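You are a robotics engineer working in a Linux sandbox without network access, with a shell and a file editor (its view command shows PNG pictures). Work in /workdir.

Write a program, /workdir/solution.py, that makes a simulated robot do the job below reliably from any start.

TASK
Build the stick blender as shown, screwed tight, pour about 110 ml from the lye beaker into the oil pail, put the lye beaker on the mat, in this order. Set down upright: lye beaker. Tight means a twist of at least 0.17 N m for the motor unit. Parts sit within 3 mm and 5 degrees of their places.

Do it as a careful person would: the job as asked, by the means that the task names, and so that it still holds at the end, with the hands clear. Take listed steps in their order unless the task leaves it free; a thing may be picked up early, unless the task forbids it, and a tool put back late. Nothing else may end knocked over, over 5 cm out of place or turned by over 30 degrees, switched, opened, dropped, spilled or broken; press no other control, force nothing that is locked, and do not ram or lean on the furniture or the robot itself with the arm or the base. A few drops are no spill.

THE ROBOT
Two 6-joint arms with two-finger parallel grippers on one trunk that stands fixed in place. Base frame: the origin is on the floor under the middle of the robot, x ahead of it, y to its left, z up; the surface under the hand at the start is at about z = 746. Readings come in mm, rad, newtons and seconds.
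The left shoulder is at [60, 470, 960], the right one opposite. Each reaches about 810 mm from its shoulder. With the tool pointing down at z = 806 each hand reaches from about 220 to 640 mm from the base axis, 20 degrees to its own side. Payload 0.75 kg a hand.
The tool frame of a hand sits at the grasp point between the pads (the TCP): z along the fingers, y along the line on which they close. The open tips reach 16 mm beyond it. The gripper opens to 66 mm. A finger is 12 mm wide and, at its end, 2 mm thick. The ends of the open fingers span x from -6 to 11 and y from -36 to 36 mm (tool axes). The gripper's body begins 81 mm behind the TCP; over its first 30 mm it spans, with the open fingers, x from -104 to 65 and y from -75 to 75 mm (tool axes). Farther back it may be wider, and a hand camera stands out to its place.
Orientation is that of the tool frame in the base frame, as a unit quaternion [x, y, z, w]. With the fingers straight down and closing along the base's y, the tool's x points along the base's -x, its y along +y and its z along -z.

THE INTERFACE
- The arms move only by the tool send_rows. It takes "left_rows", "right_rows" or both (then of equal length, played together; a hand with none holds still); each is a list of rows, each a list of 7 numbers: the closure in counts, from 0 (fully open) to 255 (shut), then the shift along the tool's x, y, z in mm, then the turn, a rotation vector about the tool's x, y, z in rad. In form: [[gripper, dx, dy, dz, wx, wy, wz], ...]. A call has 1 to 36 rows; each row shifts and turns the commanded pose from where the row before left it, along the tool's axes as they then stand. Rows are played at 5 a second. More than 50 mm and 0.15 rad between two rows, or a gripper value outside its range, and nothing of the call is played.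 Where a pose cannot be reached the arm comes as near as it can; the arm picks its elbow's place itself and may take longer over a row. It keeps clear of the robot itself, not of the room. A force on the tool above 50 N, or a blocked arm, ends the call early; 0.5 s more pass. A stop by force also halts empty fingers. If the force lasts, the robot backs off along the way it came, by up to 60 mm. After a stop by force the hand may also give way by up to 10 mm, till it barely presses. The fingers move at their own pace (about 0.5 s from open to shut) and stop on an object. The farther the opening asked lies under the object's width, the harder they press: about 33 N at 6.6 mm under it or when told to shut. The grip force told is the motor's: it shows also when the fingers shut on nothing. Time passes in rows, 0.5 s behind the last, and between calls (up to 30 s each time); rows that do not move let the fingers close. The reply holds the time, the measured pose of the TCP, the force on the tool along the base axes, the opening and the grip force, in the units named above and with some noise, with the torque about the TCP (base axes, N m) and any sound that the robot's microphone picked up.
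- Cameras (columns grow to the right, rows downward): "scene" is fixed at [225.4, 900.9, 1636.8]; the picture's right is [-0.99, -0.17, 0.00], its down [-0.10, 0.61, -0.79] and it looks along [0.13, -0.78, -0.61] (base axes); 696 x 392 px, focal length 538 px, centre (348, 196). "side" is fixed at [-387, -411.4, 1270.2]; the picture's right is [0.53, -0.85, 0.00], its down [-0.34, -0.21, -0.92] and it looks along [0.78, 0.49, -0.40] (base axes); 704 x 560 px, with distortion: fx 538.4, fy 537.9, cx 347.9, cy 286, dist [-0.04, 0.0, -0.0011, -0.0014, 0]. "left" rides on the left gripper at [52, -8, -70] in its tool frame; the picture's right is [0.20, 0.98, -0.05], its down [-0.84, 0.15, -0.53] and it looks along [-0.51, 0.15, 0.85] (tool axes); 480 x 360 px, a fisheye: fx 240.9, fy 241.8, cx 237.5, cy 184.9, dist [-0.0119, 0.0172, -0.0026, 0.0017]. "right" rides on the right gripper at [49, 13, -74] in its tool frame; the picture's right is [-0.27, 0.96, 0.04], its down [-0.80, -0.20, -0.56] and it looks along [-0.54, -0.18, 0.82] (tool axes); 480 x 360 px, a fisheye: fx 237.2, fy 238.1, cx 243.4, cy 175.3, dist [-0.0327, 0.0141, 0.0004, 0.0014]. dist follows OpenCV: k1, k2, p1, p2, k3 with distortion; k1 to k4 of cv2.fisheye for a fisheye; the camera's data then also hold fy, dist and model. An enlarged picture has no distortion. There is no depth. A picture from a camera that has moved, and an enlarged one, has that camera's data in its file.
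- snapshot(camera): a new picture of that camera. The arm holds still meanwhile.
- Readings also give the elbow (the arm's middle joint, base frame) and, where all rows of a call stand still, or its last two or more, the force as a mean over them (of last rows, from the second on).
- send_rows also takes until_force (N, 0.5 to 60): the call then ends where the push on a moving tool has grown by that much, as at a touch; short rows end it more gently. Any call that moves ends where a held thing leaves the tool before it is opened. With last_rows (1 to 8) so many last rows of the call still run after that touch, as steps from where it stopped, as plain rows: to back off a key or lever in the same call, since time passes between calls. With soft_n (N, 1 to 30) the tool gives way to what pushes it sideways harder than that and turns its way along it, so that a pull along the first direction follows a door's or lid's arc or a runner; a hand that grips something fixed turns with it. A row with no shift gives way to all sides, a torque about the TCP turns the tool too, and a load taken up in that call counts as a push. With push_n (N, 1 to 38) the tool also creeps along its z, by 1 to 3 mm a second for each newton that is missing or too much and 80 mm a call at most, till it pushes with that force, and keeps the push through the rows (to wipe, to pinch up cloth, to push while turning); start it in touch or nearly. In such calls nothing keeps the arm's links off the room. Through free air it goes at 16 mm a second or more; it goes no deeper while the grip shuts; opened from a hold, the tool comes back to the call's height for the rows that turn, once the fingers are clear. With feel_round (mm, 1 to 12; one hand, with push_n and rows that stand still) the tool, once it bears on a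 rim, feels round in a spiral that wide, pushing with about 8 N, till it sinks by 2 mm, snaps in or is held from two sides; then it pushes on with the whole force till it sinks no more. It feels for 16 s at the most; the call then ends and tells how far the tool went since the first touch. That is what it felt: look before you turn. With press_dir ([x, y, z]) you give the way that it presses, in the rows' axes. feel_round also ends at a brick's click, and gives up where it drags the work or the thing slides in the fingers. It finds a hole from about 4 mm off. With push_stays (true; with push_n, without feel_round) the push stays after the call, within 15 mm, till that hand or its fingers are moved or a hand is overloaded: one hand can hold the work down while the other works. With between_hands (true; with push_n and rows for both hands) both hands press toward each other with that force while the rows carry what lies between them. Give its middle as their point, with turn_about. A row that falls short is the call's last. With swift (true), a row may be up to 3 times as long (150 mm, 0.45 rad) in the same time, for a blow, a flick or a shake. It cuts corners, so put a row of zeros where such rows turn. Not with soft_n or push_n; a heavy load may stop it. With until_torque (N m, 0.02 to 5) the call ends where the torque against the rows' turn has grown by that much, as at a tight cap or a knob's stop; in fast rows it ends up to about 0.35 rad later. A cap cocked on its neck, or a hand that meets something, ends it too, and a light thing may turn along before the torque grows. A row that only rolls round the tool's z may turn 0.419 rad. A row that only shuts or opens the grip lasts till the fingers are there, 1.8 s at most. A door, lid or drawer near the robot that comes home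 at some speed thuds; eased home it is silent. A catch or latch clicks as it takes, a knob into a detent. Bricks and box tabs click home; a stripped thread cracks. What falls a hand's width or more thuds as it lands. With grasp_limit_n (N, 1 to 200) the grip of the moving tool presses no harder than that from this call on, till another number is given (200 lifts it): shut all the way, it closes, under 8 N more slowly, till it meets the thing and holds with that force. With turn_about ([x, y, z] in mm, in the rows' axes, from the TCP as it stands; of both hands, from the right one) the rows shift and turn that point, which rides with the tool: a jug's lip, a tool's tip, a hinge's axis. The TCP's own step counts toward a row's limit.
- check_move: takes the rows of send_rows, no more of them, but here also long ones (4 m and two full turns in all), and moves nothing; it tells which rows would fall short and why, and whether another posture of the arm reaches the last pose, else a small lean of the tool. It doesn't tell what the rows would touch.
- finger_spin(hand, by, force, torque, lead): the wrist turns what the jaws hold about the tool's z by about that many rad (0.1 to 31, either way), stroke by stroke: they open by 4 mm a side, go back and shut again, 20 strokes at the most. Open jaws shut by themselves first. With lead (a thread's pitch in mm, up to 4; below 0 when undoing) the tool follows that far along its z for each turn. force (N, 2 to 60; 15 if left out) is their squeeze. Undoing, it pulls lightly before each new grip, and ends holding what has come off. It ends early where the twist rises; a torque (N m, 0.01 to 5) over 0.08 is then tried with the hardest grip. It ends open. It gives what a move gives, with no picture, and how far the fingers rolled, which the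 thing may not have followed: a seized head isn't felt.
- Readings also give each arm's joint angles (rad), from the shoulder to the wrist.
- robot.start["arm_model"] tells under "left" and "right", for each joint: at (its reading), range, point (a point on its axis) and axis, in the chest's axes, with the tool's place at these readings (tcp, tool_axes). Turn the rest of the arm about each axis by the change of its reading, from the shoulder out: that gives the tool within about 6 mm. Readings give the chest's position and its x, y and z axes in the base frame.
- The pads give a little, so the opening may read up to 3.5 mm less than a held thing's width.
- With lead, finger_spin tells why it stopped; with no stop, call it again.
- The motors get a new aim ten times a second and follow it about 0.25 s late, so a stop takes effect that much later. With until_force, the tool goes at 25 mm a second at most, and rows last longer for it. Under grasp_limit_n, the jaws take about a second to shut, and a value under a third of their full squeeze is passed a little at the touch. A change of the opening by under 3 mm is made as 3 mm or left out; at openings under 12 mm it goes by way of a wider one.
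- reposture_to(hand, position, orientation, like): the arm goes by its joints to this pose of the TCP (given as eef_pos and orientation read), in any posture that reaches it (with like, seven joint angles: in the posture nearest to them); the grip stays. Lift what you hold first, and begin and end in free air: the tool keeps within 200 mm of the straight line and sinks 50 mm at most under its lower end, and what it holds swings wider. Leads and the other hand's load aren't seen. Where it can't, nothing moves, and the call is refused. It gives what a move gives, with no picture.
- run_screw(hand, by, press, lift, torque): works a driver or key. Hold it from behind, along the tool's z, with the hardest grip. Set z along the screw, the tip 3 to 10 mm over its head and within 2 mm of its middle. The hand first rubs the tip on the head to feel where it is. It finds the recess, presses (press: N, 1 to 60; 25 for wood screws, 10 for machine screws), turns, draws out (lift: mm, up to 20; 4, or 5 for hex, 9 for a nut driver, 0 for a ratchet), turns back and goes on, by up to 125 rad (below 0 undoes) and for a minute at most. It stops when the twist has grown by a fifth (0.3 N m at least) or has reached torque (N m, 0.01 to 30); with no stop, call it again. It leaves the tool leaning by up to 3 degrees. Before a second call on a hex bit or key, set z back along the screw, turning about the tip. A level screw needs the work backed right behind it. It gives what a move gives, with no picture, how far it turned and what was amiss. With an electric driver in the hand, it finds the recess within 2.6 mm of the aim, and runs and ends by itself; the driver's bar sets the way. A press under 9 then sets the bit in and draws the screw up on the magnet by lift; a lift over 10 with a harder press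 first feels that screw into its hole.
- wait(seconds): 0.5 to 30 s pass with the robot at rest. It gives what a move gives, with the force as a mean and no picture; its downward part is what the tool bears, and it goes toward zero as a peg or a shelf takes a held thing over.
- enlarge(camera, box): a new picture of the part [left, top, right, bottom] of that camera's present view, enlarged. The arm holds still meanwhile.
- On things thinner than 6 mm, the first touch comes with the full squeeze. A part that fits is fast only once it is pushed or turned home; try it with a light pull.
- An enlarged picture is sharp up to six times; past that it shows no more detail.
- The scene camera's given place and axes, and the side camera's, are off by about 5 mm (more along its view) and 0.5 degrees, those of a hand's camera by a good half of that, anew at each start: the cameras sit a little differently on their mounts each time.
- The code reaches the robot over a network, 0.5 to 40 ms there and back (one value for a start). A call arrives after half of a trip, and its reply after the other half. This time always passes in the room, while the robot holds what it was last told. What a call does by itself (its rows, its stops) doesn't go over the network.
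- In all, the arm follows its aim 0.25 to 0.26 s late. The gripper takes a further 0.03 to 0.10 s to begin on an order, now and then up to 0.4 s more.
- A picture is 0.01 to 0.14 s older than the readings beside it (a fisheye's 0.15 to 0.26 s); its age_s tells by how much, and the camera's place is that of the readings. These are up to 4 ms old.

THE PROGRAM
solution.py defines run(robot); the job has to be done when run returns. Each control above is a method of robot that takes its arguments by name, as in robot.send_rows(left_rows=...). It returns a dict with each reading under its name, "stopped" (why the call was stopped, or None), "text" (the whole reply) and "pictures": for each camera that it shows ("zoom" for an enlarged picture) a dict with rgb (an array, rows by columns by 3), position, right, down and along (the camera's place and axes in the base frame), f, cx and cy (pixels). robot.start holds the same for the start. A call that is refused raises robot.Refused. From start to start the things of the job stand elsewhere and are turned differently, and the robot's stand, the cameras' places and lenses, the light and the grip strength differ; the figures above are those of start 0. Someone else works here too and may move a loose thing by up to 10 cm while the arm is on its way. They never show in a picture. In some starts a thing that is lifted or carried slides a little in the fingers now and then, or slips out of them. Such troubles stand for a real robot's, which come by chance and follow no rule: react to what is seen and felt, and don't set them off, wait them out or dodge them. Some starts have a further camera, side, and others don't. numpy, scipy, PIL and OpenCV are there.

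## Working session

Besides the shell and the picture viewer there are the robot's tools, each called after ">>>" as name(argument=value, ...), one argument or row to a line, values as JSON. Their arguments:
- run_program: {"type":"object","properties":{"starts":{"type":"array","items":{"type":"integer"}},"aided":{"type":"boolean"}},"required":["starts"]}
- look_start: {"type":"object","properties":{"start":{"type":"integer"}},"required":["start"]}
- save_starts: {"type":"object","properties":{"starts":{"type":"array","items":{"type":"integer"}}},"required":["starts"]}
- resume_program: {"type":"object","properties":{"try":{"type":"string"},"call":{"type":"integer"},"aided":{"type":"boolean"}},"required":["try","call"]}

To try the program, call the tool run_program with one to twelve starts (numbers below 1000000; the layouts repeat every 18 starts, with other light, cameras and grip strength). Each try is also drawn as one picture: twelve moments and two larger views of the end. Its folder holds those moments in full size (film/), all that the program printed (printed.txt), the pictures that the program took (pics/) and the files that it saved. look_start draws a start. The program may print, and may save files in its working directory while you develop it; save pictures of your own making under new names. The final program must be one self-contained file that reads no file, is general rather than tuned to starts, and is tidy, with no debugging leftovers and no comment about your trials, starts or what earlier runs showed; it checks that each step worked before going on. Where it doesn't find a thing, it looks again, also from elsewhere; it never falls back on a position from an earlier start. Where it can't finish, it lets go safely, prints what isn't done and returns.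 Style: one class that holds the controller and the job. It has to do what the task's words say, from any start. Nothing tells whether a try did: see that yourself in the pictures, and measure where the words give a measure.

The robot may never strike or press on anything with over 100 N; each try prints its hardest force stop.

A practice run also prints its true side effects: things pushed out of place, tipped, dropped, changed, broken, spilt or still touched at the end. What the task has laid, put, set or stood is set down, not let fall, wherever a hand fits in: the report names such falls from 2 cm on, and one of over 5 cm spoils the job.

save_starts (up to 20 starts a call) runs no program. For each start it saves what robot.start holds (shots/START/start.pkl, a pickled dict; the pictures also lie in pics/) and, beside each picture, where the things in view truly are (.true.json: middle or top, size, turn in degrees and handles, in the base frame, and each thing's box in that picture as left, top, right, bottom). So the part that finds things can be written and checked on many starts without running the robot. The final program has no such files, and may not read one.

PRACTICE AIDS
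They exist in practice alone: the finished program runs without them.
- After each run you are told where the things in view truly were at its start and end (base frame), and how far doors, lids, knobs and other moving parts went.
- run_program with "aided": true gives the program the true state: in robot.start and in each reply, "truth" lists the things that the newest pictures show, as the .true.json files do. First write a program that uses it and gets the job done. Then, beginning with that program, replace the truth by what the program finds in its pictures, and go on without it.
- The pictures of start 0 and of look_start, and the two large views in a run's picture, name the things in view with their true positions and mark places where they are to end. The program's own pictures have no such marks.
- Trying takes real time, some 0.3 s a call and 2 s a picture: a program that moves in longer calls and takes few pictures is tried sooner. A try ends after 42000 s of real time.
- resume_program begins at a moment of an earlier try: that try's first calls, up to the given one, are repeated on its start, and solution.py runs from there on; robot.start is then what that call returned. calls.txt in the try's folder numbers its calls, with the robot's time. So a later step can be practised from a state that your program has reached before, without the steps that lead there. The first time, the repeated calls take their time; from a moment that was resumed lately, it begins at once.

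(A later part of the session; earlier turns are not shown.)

```bash
cd /workdir/src && ls && wc -l p*.py hooks.py && cat p1_geo.py
```

```text
build.sh
cl.py
e.py
ed.py
fake.py
hooks.py
lg.sh
main.py
o1.py
o2.py
o3.py
ol.py
p1_geo.py
p2_vis.py
p3_ctl.py
p4_see.py
p5_job.py
resume.txt
t.py
x1.py
  191 p1_geo.py
  239 p2_vis.py
  347 p3_ctl.py
  401 p4_see.py
  489 p5_job.py
  112 hooks.py
 1779 total
"""Builds the stick blender in its jig, pours lye into the oil pail and sets the beaker on the mat.

The arms and cameras are first calibrated against the things on the table. Each thing is then found,
followed and checked by fitting its outline to the edges in several pictures.

Lengths are in mm, angles in rad, forces in N. Poses are 4 x 4 matrices, and most helpers take whole
stacks of them. The world frame is the robot's base frame, raised to the table top.
"""
import itertools
from functools import partial
from types import SimpleNamespace as Record

import cv2
import numpy as np
from numpy.linalg import inv, norm
from scipy.sparse.csgraph import dijkstra
from scipy.spatial.transform import Rotation

# ---------------------------------------------------------------------------------------- geometry

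X, Y, Z = 0, 1, 2
UP = np.array([0.0, 0.0, 1.0])
IDENTITY = np.eye(4)


def unit(vectors):
    return vectors / (norm(vectors, axis=-1, keepdims=True) + 1e-12)


def turn(axis, angle):
    i, j = (axis + 1) % 3, (axis + 2) % 3
    pose = np.zeros(np.shape(angle) + (4, 4)) + IDENTITY
    pose[..., i, i] = pose[..., j, j] = np.cos(angle)
    pose[..., j, i] = np.sin(angle)
    pose[..., i, j] = -np.sin(angle)
    return pose


def shift(offset):
    pose = np.zeros(np.shape(offset)[:-1] + (4, 4)) + IDENTITY
    pose[..., :3, 3] = offset
    return pose


def step_pose(step):
    """The pose of a step, which is a shift followed by a rotation vector."""
    pose = shift(step[..., :3])
    pose[..., :3, :3] = Rotation.from_rotvec(step[..., 3:]).as_matrix()
    return pose


def step_between(start, end):
    """The step from one pose to another, in the axes of the first."""
    change = inv(start) @ end
    return np.concatenate([change[..., :3, 3], Rotation.from_matrix(change[..., :3, :3]).as_rotvec()], -1)


def poses_between(start, end, shares):
    return start @ step_pose(np.outer(shares, step_between(start, end)))


def apply(pose, points):
    """The points (n x 3) of a frame as seen from outside it."""
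    return points @ np.swapaxes(pose[..., :3, :3], -1, -2) + pose[..., None, :3, 3]


def place(pose):
    return pose[..., :3, 3]


def heading(azimuth, pitch, roll=0.0):
    """A tool that points along the azimuth and down by the pitch; with no roll its camera is below it."""
    return turn(Z, azimuth) @ turn(Y, np.pi / 2 + pitch) @ turn(Z, roll)


def grid(*axes):
    """All combinations of the values, as one array for each axis."""
    return [values.ravel() for values in np.meshgrid(*axes, indexing="ij")]


def spoke(angle):
    return np.stack([np.cos(angle), np.sin(angle), 0 * angle], -1)


def balls_apart(centres, radii, others, other_radii):
    """The least distance between two sets of balls."""
    squares = (centres ** 2).sum(-1)[..., None] + (others ** 2).sum(-1)[..., None, :] - 2 * centres @ np.swapaxes(others, -1, -2)
    return (np.sqrt(abs(squares)) - radii[:, None] - other_radii).min((-1, -2))


def unknown(spread, expected=0.0):
    """Numbers to be estimated, with what is expected of them beforehand."""
    spread = np.array(spread, float)
    return Record(value=expected + 0 * spread, expected=expected + 0 * spread, spread=spread)


# --------------------------------------------------------------------------------------- the robot

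SHOULDERS = {"left": np.array([60.0, 470.0, 960.0]), "right": np.array([60.0, -470.0, 960.0])}
UPPER_ARM, FOREARM, HAND, ELBOW_KINK = 305.85, 300.0, 199.7, 0.19595
JOINT_AXES = [Z, Y, Y, Z, Y, Z]
JOINT_LOW = np.array([-1.75, -1.1, 0.45, -2.9, -1.72, -2.9])
JOINT_HIGH = np.array([1.75, 1.19, 2.8, 2.9, 1.95, 2.9])
LINK_WEIGHTS = [(1, 7.85, [0, 0, 199]), (2, 7.36, [0, 0, 180]), (5, 7.36, [-15, 0, -115])]
SOFTNESS = np.array([5, 3.7, 1.6, 12, 8, 10]) * 1e-3  # how far a joint trails its aim, per N m
FRICTION = np.array([3.5, 11.5, 7, 3, 4, 4.5]) * 1e-3  # how far it trails by friction
LOADED_FRICTION = np.array([0, 1.2, 0, 0, 0, 0]) * 1e-3  # the same, per N m
OPENING = 66.0
PAD = np.array([3.0, 0.0, 9.5])  # the middle of the flat pads, in the tool frame
FINGERTIP = np.array([3.0, 0.0, 16.0])
PLATFORM = np.array([[-400, -700, 790], [181, 700, 836]])  # two corners, in the base frame


def body_balls():
    """Balls that cover an arm: link, centre in that link's frame, radius, and the jaw that carries them."""
    balls = [(0, 0, 0, -95, 75, 0)]
    balls += [(1, -0.2 * z, 0, z, 42, 0) for z in range(0, 300, 48)]
    balls += [(2, 0, 0, z, 48 if z < 100 else 36, 0) for z in range(0, 301, 43)]
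    balls += [(4, 0, 0, z, 33, 0) for z in (35, 70)]
    balls += [(5, x, y, -81, 20, 0) for x in (-12, 12) for y in (-62, -31, 0, 31, 62)]
    balls += [(5, -42, 0, -120, 28, 0), (5, -82, 0, -124, 33, 0), (5, 53, 0, -79, 22, 0)]
    finger = [(4.5, 3, 14.5, 5), (6, 4, 7, 5), (0, 4, 7, 5), (2, 6, -2, 9), (6, 10, -15, 9), (-4, 10, -15, 9),
              (7, 14, -31, 12), (-7, 14, -31, 12), (15, 16, -51, 15), (-11, 16, -51, 15)]
    balls += [(5, x, y * jaw, z, radius, jaw) for jaw in (-1, 1) for x, y, z, radius in finger]
    balls = np.array(balls, float)
    return Record(link=balls[:, 0].astype(int), centre=balls[:, 1:4], radius=balls[:, 4], jaw=balls[:, 5])


BODY = body_balls()


def link_frames(q):
    """The frames of the six links, seen from the shoulder; the last is the tool's."""
    frames = [turn(Z, q[..., 0])]
    frames.append(frames[-1] @ turn(Y, q[..., 1] + ELBOW_KINK))
    frames.append(frames[-1] @ shift(UP * UPPER_ARM) @ turn(Y, q[..., 2] - ELBOW_KINK))
    frames.append(frames[-1] @ shift(UP * FOREARM) @ turn(Z, q[..., 3]))
    frames.append(frames[-1] @ turn(Y, q[..., 4]))
    frames.append(frames[-1] @ shift(UP * HAND) @ turn(Z, q[..., 5]))
    return np.stack(frames, -3)


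def tool_frame(q):
    return link_frames(q)[..., 5, :, :]


def joints_for(tool, bend):
    """The joints that give a tool frame, with the wrist bent to the side of bend; NaN out of reach."""
    x, y, z = np.moveaxis(place(tool) - HAND * tool[..., :3, Z], -1, 0)
    cosine = (x * x + y * y + z * z - UPPER_ARM ** 2 - FOREARM ** 2) / (2 * UPPER_ARM * FOREARM)
    elbow = np.arccos(np.where(abs(cosine) < 1, cosine, np.nan))
    waist = np.arctan2(y, x)
    lean = np.arctan2(np.hypot(x, y), z) - np.arctan2(FOREARM * np.sin(elbow), UPPER_ARM + FOREARM * cosine)
    wrist = turn(Y, -lean - elbow) @ turn(Z, -waist) @ tool
    return np.stack([waist, lean - ELBOW_KINK, elbow + ELBOW_KINK,
                     np.arctan2(bend * wrist[..., Y, Z], bend * wrist[..., X, Z]),
                     bend * np.arccos(np.clip(wrist[..., Z, Z], -1, 1)),
                     np.arctan2(bend * wrist[..., Z, Y], -bend * wrist[..., Z, X])], -1)


def joint_axes(frames):
    return np.stack([frames[..., joint, :3, axis] for joint, axis in enumerate(JOINT_AXES)], -2)


def torques(frames, force, link=5, point=(0, 0, 0)):
    """What a force on a point of a link puts on the joints, in N m."""
    levers = apply(frames[..., link, :, :], np.array([point])) - place(frames)
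    moments = levers @ np.cross(np.eye(3), force)
    return (joint_axes(frames) * moments).sum(-1) * (np.arange(6) <= link) / 1000


def weight_torques(q, load):
    frames = link_frames(q)
    return sum(torques(frames, -UP * weight, link, point) for link, weight, point in LINK_WEIGHTS + [(5, load, PAD)])


def read_joints(reply, hand):
    """The joints of a reply, refined by its finer reading of the TCP."""
    mirror = -np.sign(SHOULDERS[hand][Y])
    q = np.delete(reply[hand + "_joint angles"], 2) * [mirror, 1, 1, mirror, 1, mirror]
    frames = link_frames(q)
    rates = np.cross(joint_axes(frames), place(frames[5]) - place(frames))
    miss = reply[hand + "_eef_pos"] - SHOULDERS[hand] - place(frames[5])
    return q + np.linalg.solve(rates @ rates.T + 250 ** 2 * np.eye(6), rates @ miss)


def strain(q):
    """How awkward a posture is: small in mid-range, infinite past a limit or with the wrist straight."""
    spare = np.concatenate([q - JOINT_LOW, JOINT_HIGH - q, abs(q[..., 4:5]) - 0.3], -1)
    return np.where((spare > 0).all(-1), (np.maximum(1 - spare / 0.35, 0) ** 2).sum(-1), np.inf)
```

```bash
cd /workdir/src && cat p2_vis.py
```

```text
# -------------------------------------------------------------------------------------- the things

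RING, WALL = 1, 2  # a corner of a profile shows as a circle; the wall above it shows as a contour


def shape(profile=(), slab=None):
    """A body of revolution (rows of radius, height, marks) and/or a slab (half width, half depth, height)."""
    profile = np.array(profile, float).reshape(-1, 3)
    corners = np.vstack([profile[:, :2]] + ([] if slab is None else [[np.hypot(*slab[:2]), slab[2]]]))
    return Record(profile=profile, slab=None if slab is None else np.array(slab, float),
                  radius=corners[:, 0].max(), height=corners[:, 1].max())


SHAPES = {
    "pail": shape([(0, 0, 0), (64, 0, WALL), (74, 95.3, RING), (72, 95.3, 0), (62, 3, 0), (0, 3, 0)]),
    "jig": shape([(38, 16, RING | WALL), (38, 26, RING), (33, 26, RING), (31, 16, 0), (21, 16, WALL), (21, 28, 0),
                  (17.5, 28, 0), (16.5, 24, 0), (0, 24, 0)], slab=(64.8, 64.8, 14.6)),
    "mat": shape(slab=(65, 65, 3)),
    "leaflet": shape(slab=(143, 198, 0.5)),
    "shaft": shape([(28, 0, 0), (30, 0, RING | WALL), (30, 18, RING | WALL), (26, 28, WALL), (12.5, 40, RING | WALL),
                    (12.5, 95, RING | WALL), (26, 124, 0), (26, 128, RING), (18, 128, RING | WALL), (18, 138.5, 0),
                    (16.5, 140, RING), (4.5, 140, RING), (4.5, 120, 0)]),
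    "motor": shape([(0, 14, 0), (19, 14, 0), (19.5, 0, 0), (27, 0, RING | WALL), (27, 13.5, RING | WALL),
                    (27, 125, RING), (19.4, 125, RING), (18, 115, 0), (0, 115, 0)]),
    "battery": shape([(0, 0, 0), (17, 0, 0), (17, 10, 0), (27, 10, RING | WALL), (27, 43, 0), (22, 48, RING),
                      (0, 48, 0)]),
    "rod": shape([(0, 0, 0), (16, 0, 0), (16, 3, RING), (6, 3, 0), (4, 9, WALL), (4, 143.5, RING), (2.3, 146, 0),
                  (0, 146, 0)]),
    "coupling": shape([(0, 0, 0), (9.6, 0, RING | WALL), (9.6, 17.5, 0), (7.6, 20, RING), (0, 20, 0)]),
    "beaker": shape([(25.3, 0, RING | WALL), (28, 95.6, RING)]),
}

BEAKER_FLOOR, MENISCUS = 1.3, 0.7
LEAFLET_STANCE = shift(UP * 127) @ turn(Y, -1.025)

# How freely a fit may shift and turn a thing along its own axes.
STANDING = (20, 20, 0, 0, 0, 0)
SQUARE = (20, 20, 0, 0, 0, 0.3)
LYING = (0, 20, 20, 0.3, 0, 0)
LEANING = (20, 20, 20, 0.1, 0.1, 0.1)
HELD = (10, 1.5, 10, 0.015, 0.1, 0)
SEATED = (0.8, 0.8, 2, 0.008, 0.008, 0)
FIXED = (0.3, 0.3, 0.3, 0, 0, 0)


def lying_stance(form, scale):
    """The pose of a body of revolution that lies on its side, with its middle over the origin."""
    radii, upper = form.profile[:, 0], form.profile[:, 1] > form.height / 2
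    foot, top = radii[~upper].max(), radii[upper].max()
    tipped = turn(Y, np.pi / 2 + (foot - top) / form.height)
    return shift(UP * scale * (foot + top) / 2) @ tipped @ shift(-UP * scale * form.height / 2)


def bore(vessel, level):
    """A vessel's inner radius at a level."""
    return 61.7 + 0.108 * level if vessel == "pail" else 24.3 + 0.0284 * level


def volume(vessel, low, high):
    """The ml between two levels in an upright vessel."""
    return np.pi * bore(vessel, (low + high) / 2) ** 2 * (high - low) / 1000


def beaker_keeps(tilt):
    """The ml that stay in the beaker when it is tilted that far."""
    levels, lip = np.arange(BEAKER_FLOOR + 0.5, 95), SHAPES["beaker"].height
    radii = bore("beaker", levels)
    chord = np.clip((radii[-1] - (lip - levels) / np.tan(tilt)[..., None]) / radii, -1, 1)
    return (radii ** 2 * (np.arccos(chord) - chord * np.sqrt(1 - chord ** 2))).sum(-1) / 1000


def outline(form, eye, spacing):
    """Points on the edges that a shape turns to the eye, and the edges' directions, in the shape's frame."""
    points, directions = [], []

    def add_line(start, end):
        count = max(2, int(norm(end - start) / spacing))
        points.append(start + np.outer((np.arange(count) + 0.5) / count, end - start))
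        directions.append(np.tile(unit(end - start), (count, 1)))

    bearing = np.arctan2(eye[Y], eye[X])
    for (radius, z, marks), (next_radius, next_z, _) in zip(form.profile, np.roll(form.profile, -1, 0)):
        if int(marks) & RING:
            angles = bearing + np.linspace(0, 2 * np.pi, max(4, int(2 * np.pi * radius / spacing)), endpoint=False)
            points.append(radius * spoke(angles) + z * UP)
            directions.append(spoke(angles + np.pi / 2))
        if int(marks) & WALL:
            grazing = (radius + (next_radius - radius) / (next_z - z) * (eye[Z] - z)) / (norm(eye[:2]) + 1e-9)
            for side in (-1, 1) if abs(grazing) < 1 else ():
                out = spoke(bearing + side * np.arccos(grazing))
                add_line(radius * out + z * UP, next_radius * out + next_z * UP)
    if form.slab is not None:
        corners = form.slab * [[1, 1, 1], [-1, 1, 1], [-1, -1, 1], [1, -1, 1]]
        for start, end in zip(corners, np.roll(corners, 1, 0)):
            add_line(start, end)
    points, directions = np.vstack(points), np.vstack(directions)
    shown = ~hides(form, points, eye)
    return points[shown], directions[shown]


def hides(form, points, eye, swell=-0.05):
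    """Which of the points a shape hides from the eye; all is given in the shape's frame."""
    rays = unit(eye - points)
    (x, y, z), (dx, dy, dz) = points.T[..., None], rays.T[..., None]
    (radius, low), (next_radius, high) = form.profile[:-1, :2].T, form.profile[1:, :2].T
    high = np.where(high == low, high + 0.05, high)
    slope = (next_radius - radius) / (high - low)
    width = radius + swell + slope * (z - low)
    a, b, c = dx * dx + dy * dy - (slope * dz) ** 2, x * dx + y * dy - width * slope * dz, x * x + y * y - width ** 2
    hidden = np.zeros(len(points), bool)
    with np.errstate(all="ignore"):
        for side in (-1, 1):
            way = (side * np.sqrt(b * b - a * c) - b) / a
            hidden |= ((way > 1.5) & ((z + way * dz - low) * (z + way * dz - high) < 0)).any(1)
        if form.slab is not None:
            faces = np.array([form.slab * [-1, -1, 0] - points, form.slab - points]) / rays
            hidden |= faces.max(0).min(1) > np.maximum(faces.min(0).max(1), 1.5)
    return hidden


def distance_to(form, points):
    """How far points (in the shape's frame) are from the cylinders and the box that enclose a shape."""
    def beyond(*excess):
        return np.sqrt(sum(np.maximum(part, 0) ** 2 for part in excess)) + np.minimum(np.maximum.reduce(excess), 0)

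    x, y, z = np.moveaxis(points, -1, 0)
    across = np.hypot(x, y)
    distances = [beyond(across - max(radius, next_radius), np.maximum(low - z, z - high))
                 for (radius, low, _), (next_radius, high, _) in zip(form.profile, form.profile[1:]) if high > low]
    if form.slab is not None:
        distances.append(beyond(abs(x) - form.slab[X], abs(y) - form.slab[Y], np.maximum(-z, z - form.slab[Z])))
    return np.minimum.reduce(distances)


def behind_balls(points, eye, centres, radii):
    """Which of the points the balls hide from the eye."""
    rays, centres = points - eye, centres - eye
    along = unit(rays) @ centres.T
    inside = (centres ** 2).sum(1) - along ** 2 < radii ** 2
    return (inside & (along > 1.5 * radii) & (along < norm(rays, axis=-1)[..., None])).any(-1)


# ------------------------------------------------------------------------------------ the pictures

COLOUR_STEP = 0.02  # of the Lab values that a picture keeps
FIELD_LEVELS = 6


def picture_pose(picture):
    pose = shift(picture["position"])
    pose[:3, :3] = Rotation.from_matrix(np.column_stack([picture[axis] for axis in ("right", "down", "along")])).as_matrix()
    return pose


def develop(picture):
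    """The colours of an enlarged picture and, from fine to coarse, its fields of edge directions.

    A field holds the doubled angle of the edges' normals as a vector, 127 long at a clear edge.
    """
    colours = cv2.cvtColor(picture["rgb"].astype(np.float32) / 255, cv2.COLOR_RGB2Lab)
    colours = cv2.GaussianBlur(colours, (0, 0), 0.9) * np.float32([1, 1.3, 1.3])
    dx, dy = cv2.Sobel(colours, -1, 1, 0) / 8, cv2.Sobel(colours, -1, 0, 1) / 8
    energy = (dx * dx + dy * dy).sum(2)
    grain = max(0.3, float(np.sqrt(np.median(energy[colours[..., 0] >= np.percentile(colours[..., 0], 30)]))))
    ridge = np.maximum(np.sqrt(energy) - cv2.GaussianBlur(np.sqrt(energy), (0, 0), 3) - grain / 2, 0) ** 2
    sharpness = ridge / (ridge + (grain + 0.15) ** 2) / (energy + 1e-6)
    field = np.dstack([(dx * dx - dy * dy).sum(2), 2 * (dx * dy).sum(2)]) * sharpness[..., None]
    fields = []
    for level in range(FIELD_LEVELS):
        strong = field * max(2, 1.2 * 2 ** level)
        fields.append((127 * strong / np.sqrt(1 + (strong ** 2).sum(2, keepdims=True))).astype(np.int8))
        field = cv2.pyrDown(field)
    return Record(colours=(colours / COLOUR_STEP).astype(np.int16), fields=fields, grain=grain, focal=picture["f"],
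                  centre=np.array([picture["cx"], picture["cy"]]) - 0.5, size=np.array(energy.shape[::-1]))


def project(look, points):
    """The pixels of points that are given in the camera's frame."""
    zoom = look.focal / np.maximum(points[..., Z], 1e-3)
    return np.moveaxis([points[..., X] * zoom + look.centre[0], points[..., Y] * zoom + look.centre[1]], 0, -1)


def in_frame(look, pixels):
    column, row = pixels[..., 0], pixels[..., 1]
    return (column > 3) & (row > 3) & (column < look.size[0] - 4) & (row < look.size[1] - 4)


def edge_normals(look, points, directions):
    along = unit(project(look, points + 0.1 * directions) - project(look, points))
    return along[:, ::-1] * [-1, 1]


def colours_at(look, pixels):
    spots = pixels.reshape(len(pixels), -1, 2).astype(np.float32)
    colours = cv2.remap(look.colours, spots, None, cv2.INTER_LINEAR, borderMode=cv2.BORDER_REPLICATE)
    return colours.reshape(pixels.shape[:-1] + (3,)) * COLOUR_STEP


def edge_support(look, pixels, normals, blur):
    """From -1 to 1: whether an edge with that normal runs within about blur pixels of each place."""
    level = int(np.clip(np.round(np.log2(blur) + 0.6), 0, FIELD_LEVELS - 1))
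    field = look.fields[level]
    column, row = (np.moveaxis(pixels, -1, 0) / 2 ** level + 0.5).astype(int)
    found = field.reshape(-1, 2).take(row * field.shape[1] + column, axis=0, mode="clip")
    nx, ny = normals.T
    return (found[..., 0] * (nx * nx - ny * ny) + found[..., 1] * (2 * nx * ny)) / 127


def nearest_edges(look, pixels, normals, reach):
    """How many pixels along each normal the likeliest edge lies, and how clear it is (0 to 1)."""
    steps = np.arange(-int(2.5 * reach) - 3, int(2.5 * reach) + 4)
    spots = (pixels[:, None, None] + steps[:, None, None] * normals[:, None, None]
             + np.array([-2.0, 0.0, 2.0])[:, None] * (normals[:, ::-1] * [1, -1])[:, None, None])
    strips = colours_at(look, spots)
    across = norm((strips[:, 2:] - strips[:, :-2]).mean(2), axis=2) / 2
    lengthwise = norm(strips[:, 2:-2, 2] - strips[:, 2:-2, 0], axis=2) / 4
    before, middle, after = across[:, :-2], across[:, 1:-1], across[:, 2:]
    peaks = (middle >= before) & (middle > after) & (middle > 2 * lengthwise)
    clearness = peaks * np.clip(middle / (3 * look.grain) - 0.5, 0, 1)
    best = (np.sqrt(middle) * clearness * np.exp(-0.5 * (steps[2:-2] / reach) ** 2)).argmax(1)
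    before, middle, after, clearness = (values[np.arange(len(best)), best] for values in (before, middle, after, clearness))
    return steps[2:-2][best] + np.clip((before - after) / np.minimum(2 * (before + after) - 4 * middle, -1e-6), -0.5, 0.5), clearness


def edge_equations(sight, seen, reach):
    """For each edge point of a sight: how its pixel moves across the edge as the thing shifts and turns in the
    camera's frame, how far it should move, its weight, and how well it lies on an edge (0 to 1)."""
    look = sight.look
    points = apply(seen, sight.points)
    normals = edge_normals(look, points, sight.directions @ seen[:3, :3].T)
    pixels_per_mm = look.focal / points[:, Z]
    reach = np.clip(reach * np.median(pixels_per_mm), 1.2, 25)
    offsets, clearness = nearest_edges(look, project(look, points), normals, reach)
    gradient = np.column_stack([normals, -(normals * points[:, :2]).sum(1) / points[:, Z]]) * pixels_per_mm[:, None]
    agreement = clearness / (1 + (offsets / (0.7 * reach)) ** 2) ** 2
    variance = 1 + (0.6 * pixels_per_mm) ** 2
    return np.column_stack([gradient, np.cross(points, gradient)]), offsets, agreement / variance, agreement
```

```bash
cd /workdir/src && cat p3_ctl.py
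```

```text
# ----------------------------------------------------------------------------------------- the job

TABLE_HEIGHT = 746.0  # roughly, in the base frame
WORK_AREA = np.array([[200.0, -520.0], [700.0, 620.0]])  # two corners
LEAFLET_AREA = np.array([[560.0, -200.0], [800.0, 480.0]])
SURVEY_SPOTS = np.array([[430, -260, 30], [330, 60, 30], [540, 60, 30], [330, 380, 30], [540, 380, 30]], float)
SURVEY_FLOOR = 255.0  # the arms stay above this till they know what stands on the table
GAZE = 0.25  # a hand's camera sees past the fingers at this angle to them
CRUISE_HEIGHT = 185.0  # above every loose thing
TRAVEL_ROOM = 25.0
JOINT_LEVERS = np.array([450, 450, 380, 150, 200, 80])  # about how far the hand moves, per rad
SLACK = np.array([0.3] * 3 + [7e-4] * 3)  # how far a calibrated camera may still be off in one picture
CELL = 8  # pixels
PARTS = ("rod", "shaft", "coupling", "motor", "battery")  # in the leaflet's order
KIT = ("jig", *PARTS)
APPROACH, LIFT, HOVER = 65.0, 45.0, 16.0
MARGINS = (6.0, 1.0, -3.0)  # between the arms and the things: as a rule, and where there is no other way
TIGHT = 0.22  # N m, with something to spare
SCREW_PRESS = 24.0  # keeps the shaft from turning along in the jig
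DOSE = 110.0  # ml
CARRY_HEIGHT = 116.0  # of the beaker's foot: above the pail
LIP_INSET, RIM_GAP = 33.0, 19.0  # how far the beaker's lip is inside the pail's rim, and its wall from that rim
TILTS = np.radians(np.arange(1, 91))
NO_FORCE = np.zeros(3)
STROKE = 9  # the longest stroke in screwing, in steps of SPINS
SPINS = np.radians(np.arange(0, 360, 10))

# How each thing is handled; heights are those of a kit of scale 1.
#   grip, width: where on its axis the pads take it, and how thick it is there
#   pitches: the angles between the fingers and its cross-section that serve, the best first
#   onto, entry, seat: what it goes onto, and the heights of its foot where it meets that and where it sits
#   rests: how far above its seat it stops before it is clicked or screwed home
HANDLING = {
    "rod": Record(grip=115, width=8, weight=0.5, pitches=(0.9, 0.7, 1.1, 0.5, 0.3, 0.1),
                  onto="jig", entry=28, seat=24, rests=0),
    "shaft": Record(grip=68, width=25, weight=0.8, pitches=(0.6, 0.75, 0.45, 0.3, 0.15),
                    onto="rod", entry=170, seat=16, rests=0),
    "coupling": Record(grip=13.5, width=19, weight=0.1, pitches=(1.1, 0.9, 1.3, 1.5, 0.75, 0.65),
                       onto="rod", entry=170, seat=161, rests=7),
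    "motor": Record(grip=69, width=54, weight=3.5, pitches=(0.35, 0.2, 0.5, 0.65, 0.05, 0.8, -0.1),
                    onto="shaft", entry=181, seat=144, rests=4),
    "battery": Record(grip=31, width=54, weight=1.2, pitches=(0.6, 0.45, 0.8, 1.0, 1.2, 1.4),
                      onto="motor", entry=269, seat=260, rests=3),
    "beaker": Record(grip=57, width=54, weight=1.6, pitches=(0.45, 0.3, 0.6, 0.8, 1.0)),
}
PARKED = np.array([0.0, -0.45, 1.75, 0.0, 1.3, 0.0])


def stroke_lengths(costs, q):
    """For each spin, through how many of the next clockwise ones the hand can go on with ease."""
    eased = costs < 1.5
    linked = eased & np.roll(eased, 1) & (abs(q - np.roll(q, 1, 0)).max(1) < 0.5)
    return np.cumprod([np.roll(linked, steps) for steps in range(STROKE)], axis=0).sum(0)


class BlenderJob:
    """The controller of both arms and all cameras, and the job that they do."""

    def __init__(self, robot):
        self.robot = robot
        self.random = np.random.default_rng(0)
        self.table = unknown([10], TABLE_HEIGHT)
        self.kit_scale = unknown([0.06], 1.0)
        self.floor = SURVEY_FLOOR
        self.margin = MARGINS[0]
        self.things = {}
        self.first_level = None
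        self.heard = ""
        self.at_rest = False
        self.arms = {}
        for hand in SHOULDERS:
            q = read_joints(robot.start, hand)
            self.arms[hand] = Record(
                name=hand, q=q, aim=q, aim_known=False, way=np.ones(6), bias=np.zeros((2, 6)),
                closure=0.0, gap=robot.start[hand + "_finger_gap"], twist=0.0, load=0.0, held=None, sweep=[],
                offsets=unknown(np.radians([1.2, 0.5, 0.7, 3, 2, 2])), base=unknown([6, 6, 3]),
                sag=unknown([0, 5e-4, 1e-3, 2e-3, 2e-3, 0], np.array([0, 0, 1.7e-3, 3e-3, 1e-3, 0])))
        self.cameras = {}
        for name, picture in robot.start["pictures"].items():
            arm = self.arms.get(name)
            self.cameras[name] = Record(
                name=name, arm=arm, mount=self.mount_of(arm, picture), fisheye=picture.get("model") == "fisheye",
                focal=picture["f"], centre=np.array([picture["cx"], picture["cy"]]),
                size=np.array(picture["rgb"].shape[1::-1]),
                error=unknown([3] * 3 + [0.005] * 3 if arm else [7] * 3 + [0.009] * 3))

    # ------------------------------------------------------------------------- where everything is

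    def frames(self, arm, q):
        """Where an arm's links truly are when its joints read q."""
        true = q + arm.offsets.value + arm.sag.value * weight_torques(q, arm.load)
        return shift(SHOULDERS[arm.name] + arm.base.value - UP * self.table.value) @ link_frames(true)

    def tool(self, arm, q=None):
        return self.frames(arm, arm.q if q is None else q)[..., 5, :, :]

    def joints(self, arm, tool, bend):
        """What the joints read when the tool truly has this pose."""
        true = joints_for(shift(UP * self.table.value - SHOULDERS[arm.name] - arm.base.value) @ tool, bend)
        return true - arm.offsets.value - arm.sag.value * weight_torques(true, arm.load)

    def other(self, arm):
        return next(other for other in self.arms.values() if other is not arm)

    def posture(self):
        return {hand: Record(q=arm.q, gap=arm.gap) for hand, arm in self.arms.items()}

    @staticmethod
    def mount_of(arm, picture):
        """A camera's given pose, on its hand or in the base frame."""
        carrier = shift(SHOULDERS[arm.name]) @ tool_frame(arm.q) if arm else IDENTITY
        return inv(carrier) @ picture_pose(picture)

    def camera_pose(self, camera, mount, posture):
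        carrier = self.tool(camera.arm, posture[camera.name].q) if camera.arm else shift(-UP * self.table.value)
        return carrier @ mount @ step_pose(camera.error.value)

    def look_pose(self, look):
        return self.camera_pose(look.camera, look.mount, look.posture) @ inv(step_pose(look.slack))

    def pose(self, thing):
        """A thing's frame: the origin at the middle of its foot, z along its axis."""
        carrier = self.tool(thing.holder) if thing.holder else IDENTITY
        return carrier @ thing.pose @ step_pose(thing.nudge.value)

    def shape_frame(self, thing, pose=None):
        return (self.pose(thing) if pose is None else pose) @ np.diag([thing.scale.value[0]] * 3 + [1])

    def point_of(self, thing, height):
        """A point on a thing's axis; the height is that of its unscaled shape."""
        return apply(self.shape_frame(thing), UP[None] * height)[0]

    def middle(self, thing):
        return self.point_of(thing, thing.form.height / 2)

    def balls(self, arm, q, gap):
        frames = self.frames(arm, q)[..., BODY.link, :3, :]
        centres = BODY.centre + np.outer(BODY.jaw, [0, gap / 2, 0])
        return np.einsum("...nij,nj->...ni", frames[..., :3], centres) + frames[..., 3]

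    def bulk(self, arm, q, gap=None, cargo=None):
        """The balls of an arm and its cargo (a thing and its pose in the tool frame) at a list of postures."""
        centres, radii = self.balls(arm, q, arm.gap if gap is None else gap), BODY.radius
        if cargo or arm.held:
            thing, hold = cargo or (arm.held, arm.held.pose)
            ends = min(thing.form.radius, thing.form.height / 2)
            axis = np.outer(np.linspace(ends, thing.form.height - ends, 5), UP)
            centres = np.concatenate([centres, apply(self.shape_frame(thing, self.tool(arm, q) @ hold), axis)], 1)
            radii = np.append(radii, [1.1 * thing.form.radius * thing.scale.value] * 5)
        return centres, radii

    def room(self, arm, q, gap=None, touching=(), cargo=None):
        """How much room an arm has beyond the safety margins, at each of a list of postures.

        The fingers and the cargo may meet the things named in touching.
        """
        centres, radii = self.bulk(arm, q, gap, cargo)
        tips = np.append(BODY.jaw != 0, np.ones(len(radii) - len(BODY.jaw), bool))
        trunk = np.count_nonzero(BODY.link <= 1)
        hand = slice(np.count_nonzero(BODY.link < 5), None)
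        limits = [balls_apart(centres[:, hand], radii[hand], centres[:, :trunk], radii[:trunk]) - 10,
                  5 * ((centres[..., Z] - radii)[:, trunk:len(BODY.jaw)].min(1) - self.floor - 2.5)]
        centres, radii, tips = centres[:, trunk:], radii[trunk:], tips[trunk:]
        low, high = PLATFORM - UP * self.table.value
        limits.append((norm(centres - np.clip(centres, low, high), axis=-1) - radii).min(1) - 8)
        other = self.other(arm)
        others, other_radii = self.bulk(other, np.array([other.q, *other.sweep]))
        limits += [balls_apart(centres, radii, balls, other_radii) - 12 for balls in others]
        for thing in self.things.values():
            if thing is not (cargo[0] if cargo else arm.held):
                points = apply(inv(self.shape_frame(thing)), centres)
                distances = distance_to(thing.form, points) * thing.scale.value - radii
                limits.append(distances[:, ~(tips & (thing.name in touching))].min(1) - self.margin)
        return np.minimum.reduce(limits)

    # ------------------------------------------------------------------------------ moving the arms

    def call(self, control, **arguments):
        reply = getattr(self.robot, control)(**arguments)
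        for hand, arm in self.arms.items():
            if hand + "_eef_pos" in reply:
                arm.q, arm.gap = read_joints(reply, hand), reply[hand + "_finger_gap"]
                arm.twist = reply[hand + "_ft_torque"][Z]
        self.heard += " ".join(line for line in reply["text"].splitlines() if "heard" in line)
        return reply

    def pause(self, seconds=0.5):
        self.call("wait", seconds=seconds)
        self.at_rest = True

    def play(self, arm, aims, **options):
        """Sends the rows that take an arm's commanded joints straight from one aim to the next."""
        path = [arm.aim]
        for aim in aims:
            frames = tool_frame(np.linspace(path[-1], aim, 9))
            steps = 8 * step_between(frames[:-1], frames[1:])
            count = int(max(norm(steps[:, :3], axis=1).max() / 42, norm(steps[:, 3:], axis=1).max() / 0.125)) + 1
            path.extend(np.linspace(path[-1], aim, count + 1)[1:])
        frames = tool_frame(np.array(path))
        rows = [[float(arm.closure), *step] for step in step_between(frames[:-1], frames[1:]).tolist()]
        arm.aim, self.at_rest = path[-1], False
        for first in range(0, len(rows), 36):
            reply = self.call("send_rows", **{arm.name + "_rows": rows[first:first + 36]}, **options)
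            if reply["stopped"] or "short by" in reply["text"]:
                arm.aim_known = False
            if reply["stopped"]:
                arm.aim = arm.q
                raise RuntimeError(f"the {arm.name} arm was stopped: {reply['stopped']}")

    @staticmethod
    def lead(arm, q, way):
        """How far the aim has to be ahead of joints that are to come to rest at q, moving that way."""
        weight = weight_torques(q, arm.load)
        return way * (FRICTION + LOADED_FRICTION * abs(weight)) - SOFTNESS * weight + np.where(way > 0, *arm.bias)

    def follow(self, arm, path, force=None):
        """Moves along a path of joints: in free air, learning from the miss, or else bearing with a force."""
        q, aims = arm.q, []
        for target in path:
            bearing = 0 if force is None else SOFTNESS * torques(link_frames(target), force)
            moves = abs(target - q) > 6e-4
            way = np.where(moves, np.sign(target - q), arm.way)
            if not aims and (way != arm.way).any():  # joints that turn back first take up their play
                aims.append(np.where(way != arm.way, q + self.lead(arm, q, way) - 0.002 * way + bearing, arm.aim))
            aims.append(target + self.lead(arm, target, way) + bearing)
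            q, arm.way = np.where(moves, target, q), way
        self.play(arm, aims + aims[-1:])
        if arm.q[4] * arm.aim[4] < 0:
            arm.aim = joints_for(tool_frame(arm.aim), np.sign(arm.q[4]))
        elif force is None and arm.aim_known:
            arm.bias[(arm.way < 0).astype(int), range(6)] += 0.45 * np.clip(path[-1] - arm.q, -0.015, 0.015)
        elif force is None:
            arm.aim, arm.aim_known = arm.q + self.lead(arm, arm.q, arm.way), True

    def path_through(self, arm, tools):
        path = self.joints(arm, tools, np.sign(arm.q[4]))
        if not ((path > JOINT_LOW - 0.1) & (path < JOINT_HIGH + 0.1)).all():
            raise RuntimeError(f"the {arm.name} arm cannot follow its path")
        return path

    def line(self, arm, goal, force=None, stride=15.0):
        """Moves the tool straight to a pose, slowing down toward it."""
        start = self.tool(arm)
        step = step_between(start, goal)
        length = max(norm(step[:3]), 200 * norm(step[3:]), 1e-6)
        left = [0.0]
        while left[0] + min(stride, 2 + left[0]) < length:
            left.insert(0, left[0] + min(stride, 2 + left[0]))
        self.follow(arm, self.path_through(arm, poses_between(start, goal, 1 - np.array(left) / length)), force)

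    def settle(self, arm, goal, point=PAD, within=0.5):
        """Moves the tool to a pose and corrects it till a point of the tool frame is where it should be."""
        for attempt in range(12):
            step = step_between(goal @ shift(point), self.tool(arm) @ shift(point))
            miss = goal[:3, :3] @ step[:3]
            if norm(miss[:2]) < within * (1 + attempt / 12) and abs(miss[Z]) < 1.5 and norm(step[3:]) < 0.015:
                return
            if attempt >= 4 and norm(miss) > 5:
                raise RuntimeError(f"something holds the {arm.name} arm back")
            self.line(arm, goal)

    def route(self, arm, goal):
        """Postures between which straight joint moves lead to the goal with room to spare."""
        ends = np.array([arm.q, goal])
        ends_room = self.room(arm, ends)

        def is_clear(postures):
            away = norm((postures[:, None] - ends) * JOINT_LEVERS, axis=-1)
            return self.room(arm, postures) > np.minimum(TRAVEL_ROOM, (ends_room - 4 + 0.12 * away).min(1))

        for count in (60, 300):
            nodes = arm.q + self.random.random((count, 1)) * (goal - arm.q) + self.random.random((count, 1)) * (
                self.random.normal([0, -0.4, -0.1, 0, 0, 0], [0.5, 0.4, 0.4, 0.7, 0.7, 0.5], (count, 6)))
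            nodes = nodes[strain(nodes) < np.inf]
            nodes = np.vstack([ends, nodes[is_clear(nodes)]])
            change = nodes[:, None] - nodes
            costs = norm(change * JOINT_LEVERS, axis=-1) + 80
            costs[(np.outer(nodes[:, 4], nodes[:, 4]) < 0) & (abs(change[..., 3]) > 1.5 * abs(change[..., 4]))] = np.inf
            checked = set()
            while True:
                total, towards = dijkstra(costs, indices=1, return_predecessors=True)
                if total[0] == np.inf:
                    break
                chain = [0]
                while chain[-1] != 1:
                    chain.append(towards[chain[-1]])
                for a, b in zip(chain, chain[1:]):
                    if (a, b) not in checked and not is_clear(np.linspace(nodes[a], nodes[b], int(costs[a, b] / 14))).all():
                        costs[a, b] = costs[b, a] = np.inf
                        break
                    checked.add((a, b))
                else:
                    return nodes[chain[1:]]
        raise RuntimeError(f"the {arm.name} arm finds no free way")

    def go(self, arm, goal):
        for _ in range(4):
            miss = step_between(tool_frame(arm.q), tool_frame(goal))
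            if norm(miss[:3]) < 18 and norm(miss[3:]) < 0.07 and abs(arm.q - goal).max() < 0.2:
                return
            arm.bias = np.clip(arm.bias, -0.01, 0.01)
            for posture in self.route(arm, goal):
                self.follow(arm, [posture + 0.04 * unit(arm.q - posture), posture])
                if arm.q[4] * posture[4] < 0:
                    break
        raise RuntimeError(f"the {arm.name} arm does not get where it is sent")

    def raised(self, arm, q):
        """A posture with the shoulder lifted till the hand is at cruising height, or as far as there is room."""
        postures = q - np.outer(np.arange(0, max(q[1] - JOINT_LOW[1], 0.01), 0.05), np.arange(6) == 1)
        centres, radii = self.bulk(arm, postures)
        low = (centres[..., Z] - radii)[:, np.count_nonzero(BODY.link <= 1):].min(1) < CRUISE_HEIGHT
        room = self.room(arm, postures)
        return postures[np.append(low[:-1] & (room[1:] > min(room[0], TRAVEL_ROOM) - 2), False).argmin()]

    def travel(self, arm, goal):
        """Goes to a posture by way of cruising height."""
        if abs(arm.q - goal).max() > 0.25:
            self.go(arm, self.raised(arm, arm.q))
            self.go(arm, self.raised(arm, goal))
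        self.go(arm, goal)

    def park(self, arm):
        self.travel(arm, PARKED)

    def rate_paths(self, arm, tools, start=None, **conditions):
        """For each of a list of tool paths its cost (infinite if it cannot be followed) and its joints.

        With a start posture, each path is led by a straight line from there.
        """
        if start is not None:
            lead_in = [poses_between(self.tool(arm, start), path[0], np.arange(8) / 8) for path in tools]
            tools = np.concatenate([lead_in, tools], 1)
        bends = conditions.pop("bends", (1, -1) if start is None else np.sign(start[4:5]))
        q = np.array([self.joints(arm, tools, bend) for bend in bends])
        costs = np.where(abs(np.diff(q, axis=2)).max((2, 3)) < 0.9, strain(q).mean(2), np.inf)
        able = costs < np.inf
        if able.any():
            room = self.room(arm, q[able].reshape(-1, 6), **conditions).reshape(able.sum(), -1).min(1)
            costs[able] += np.where(room > 0, 8 / (8 + abs(room)), np.inf)
        return costs.min(0), q[costs.argmin(0), np.arange(len(tools))]

    def set_gap(self, arm, gap, **options):
        arm.closure = float(np.clip(255 * (1 - gap / OPENING), 0, 255))
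        self.play(arm, [arm.aim], **options)
```

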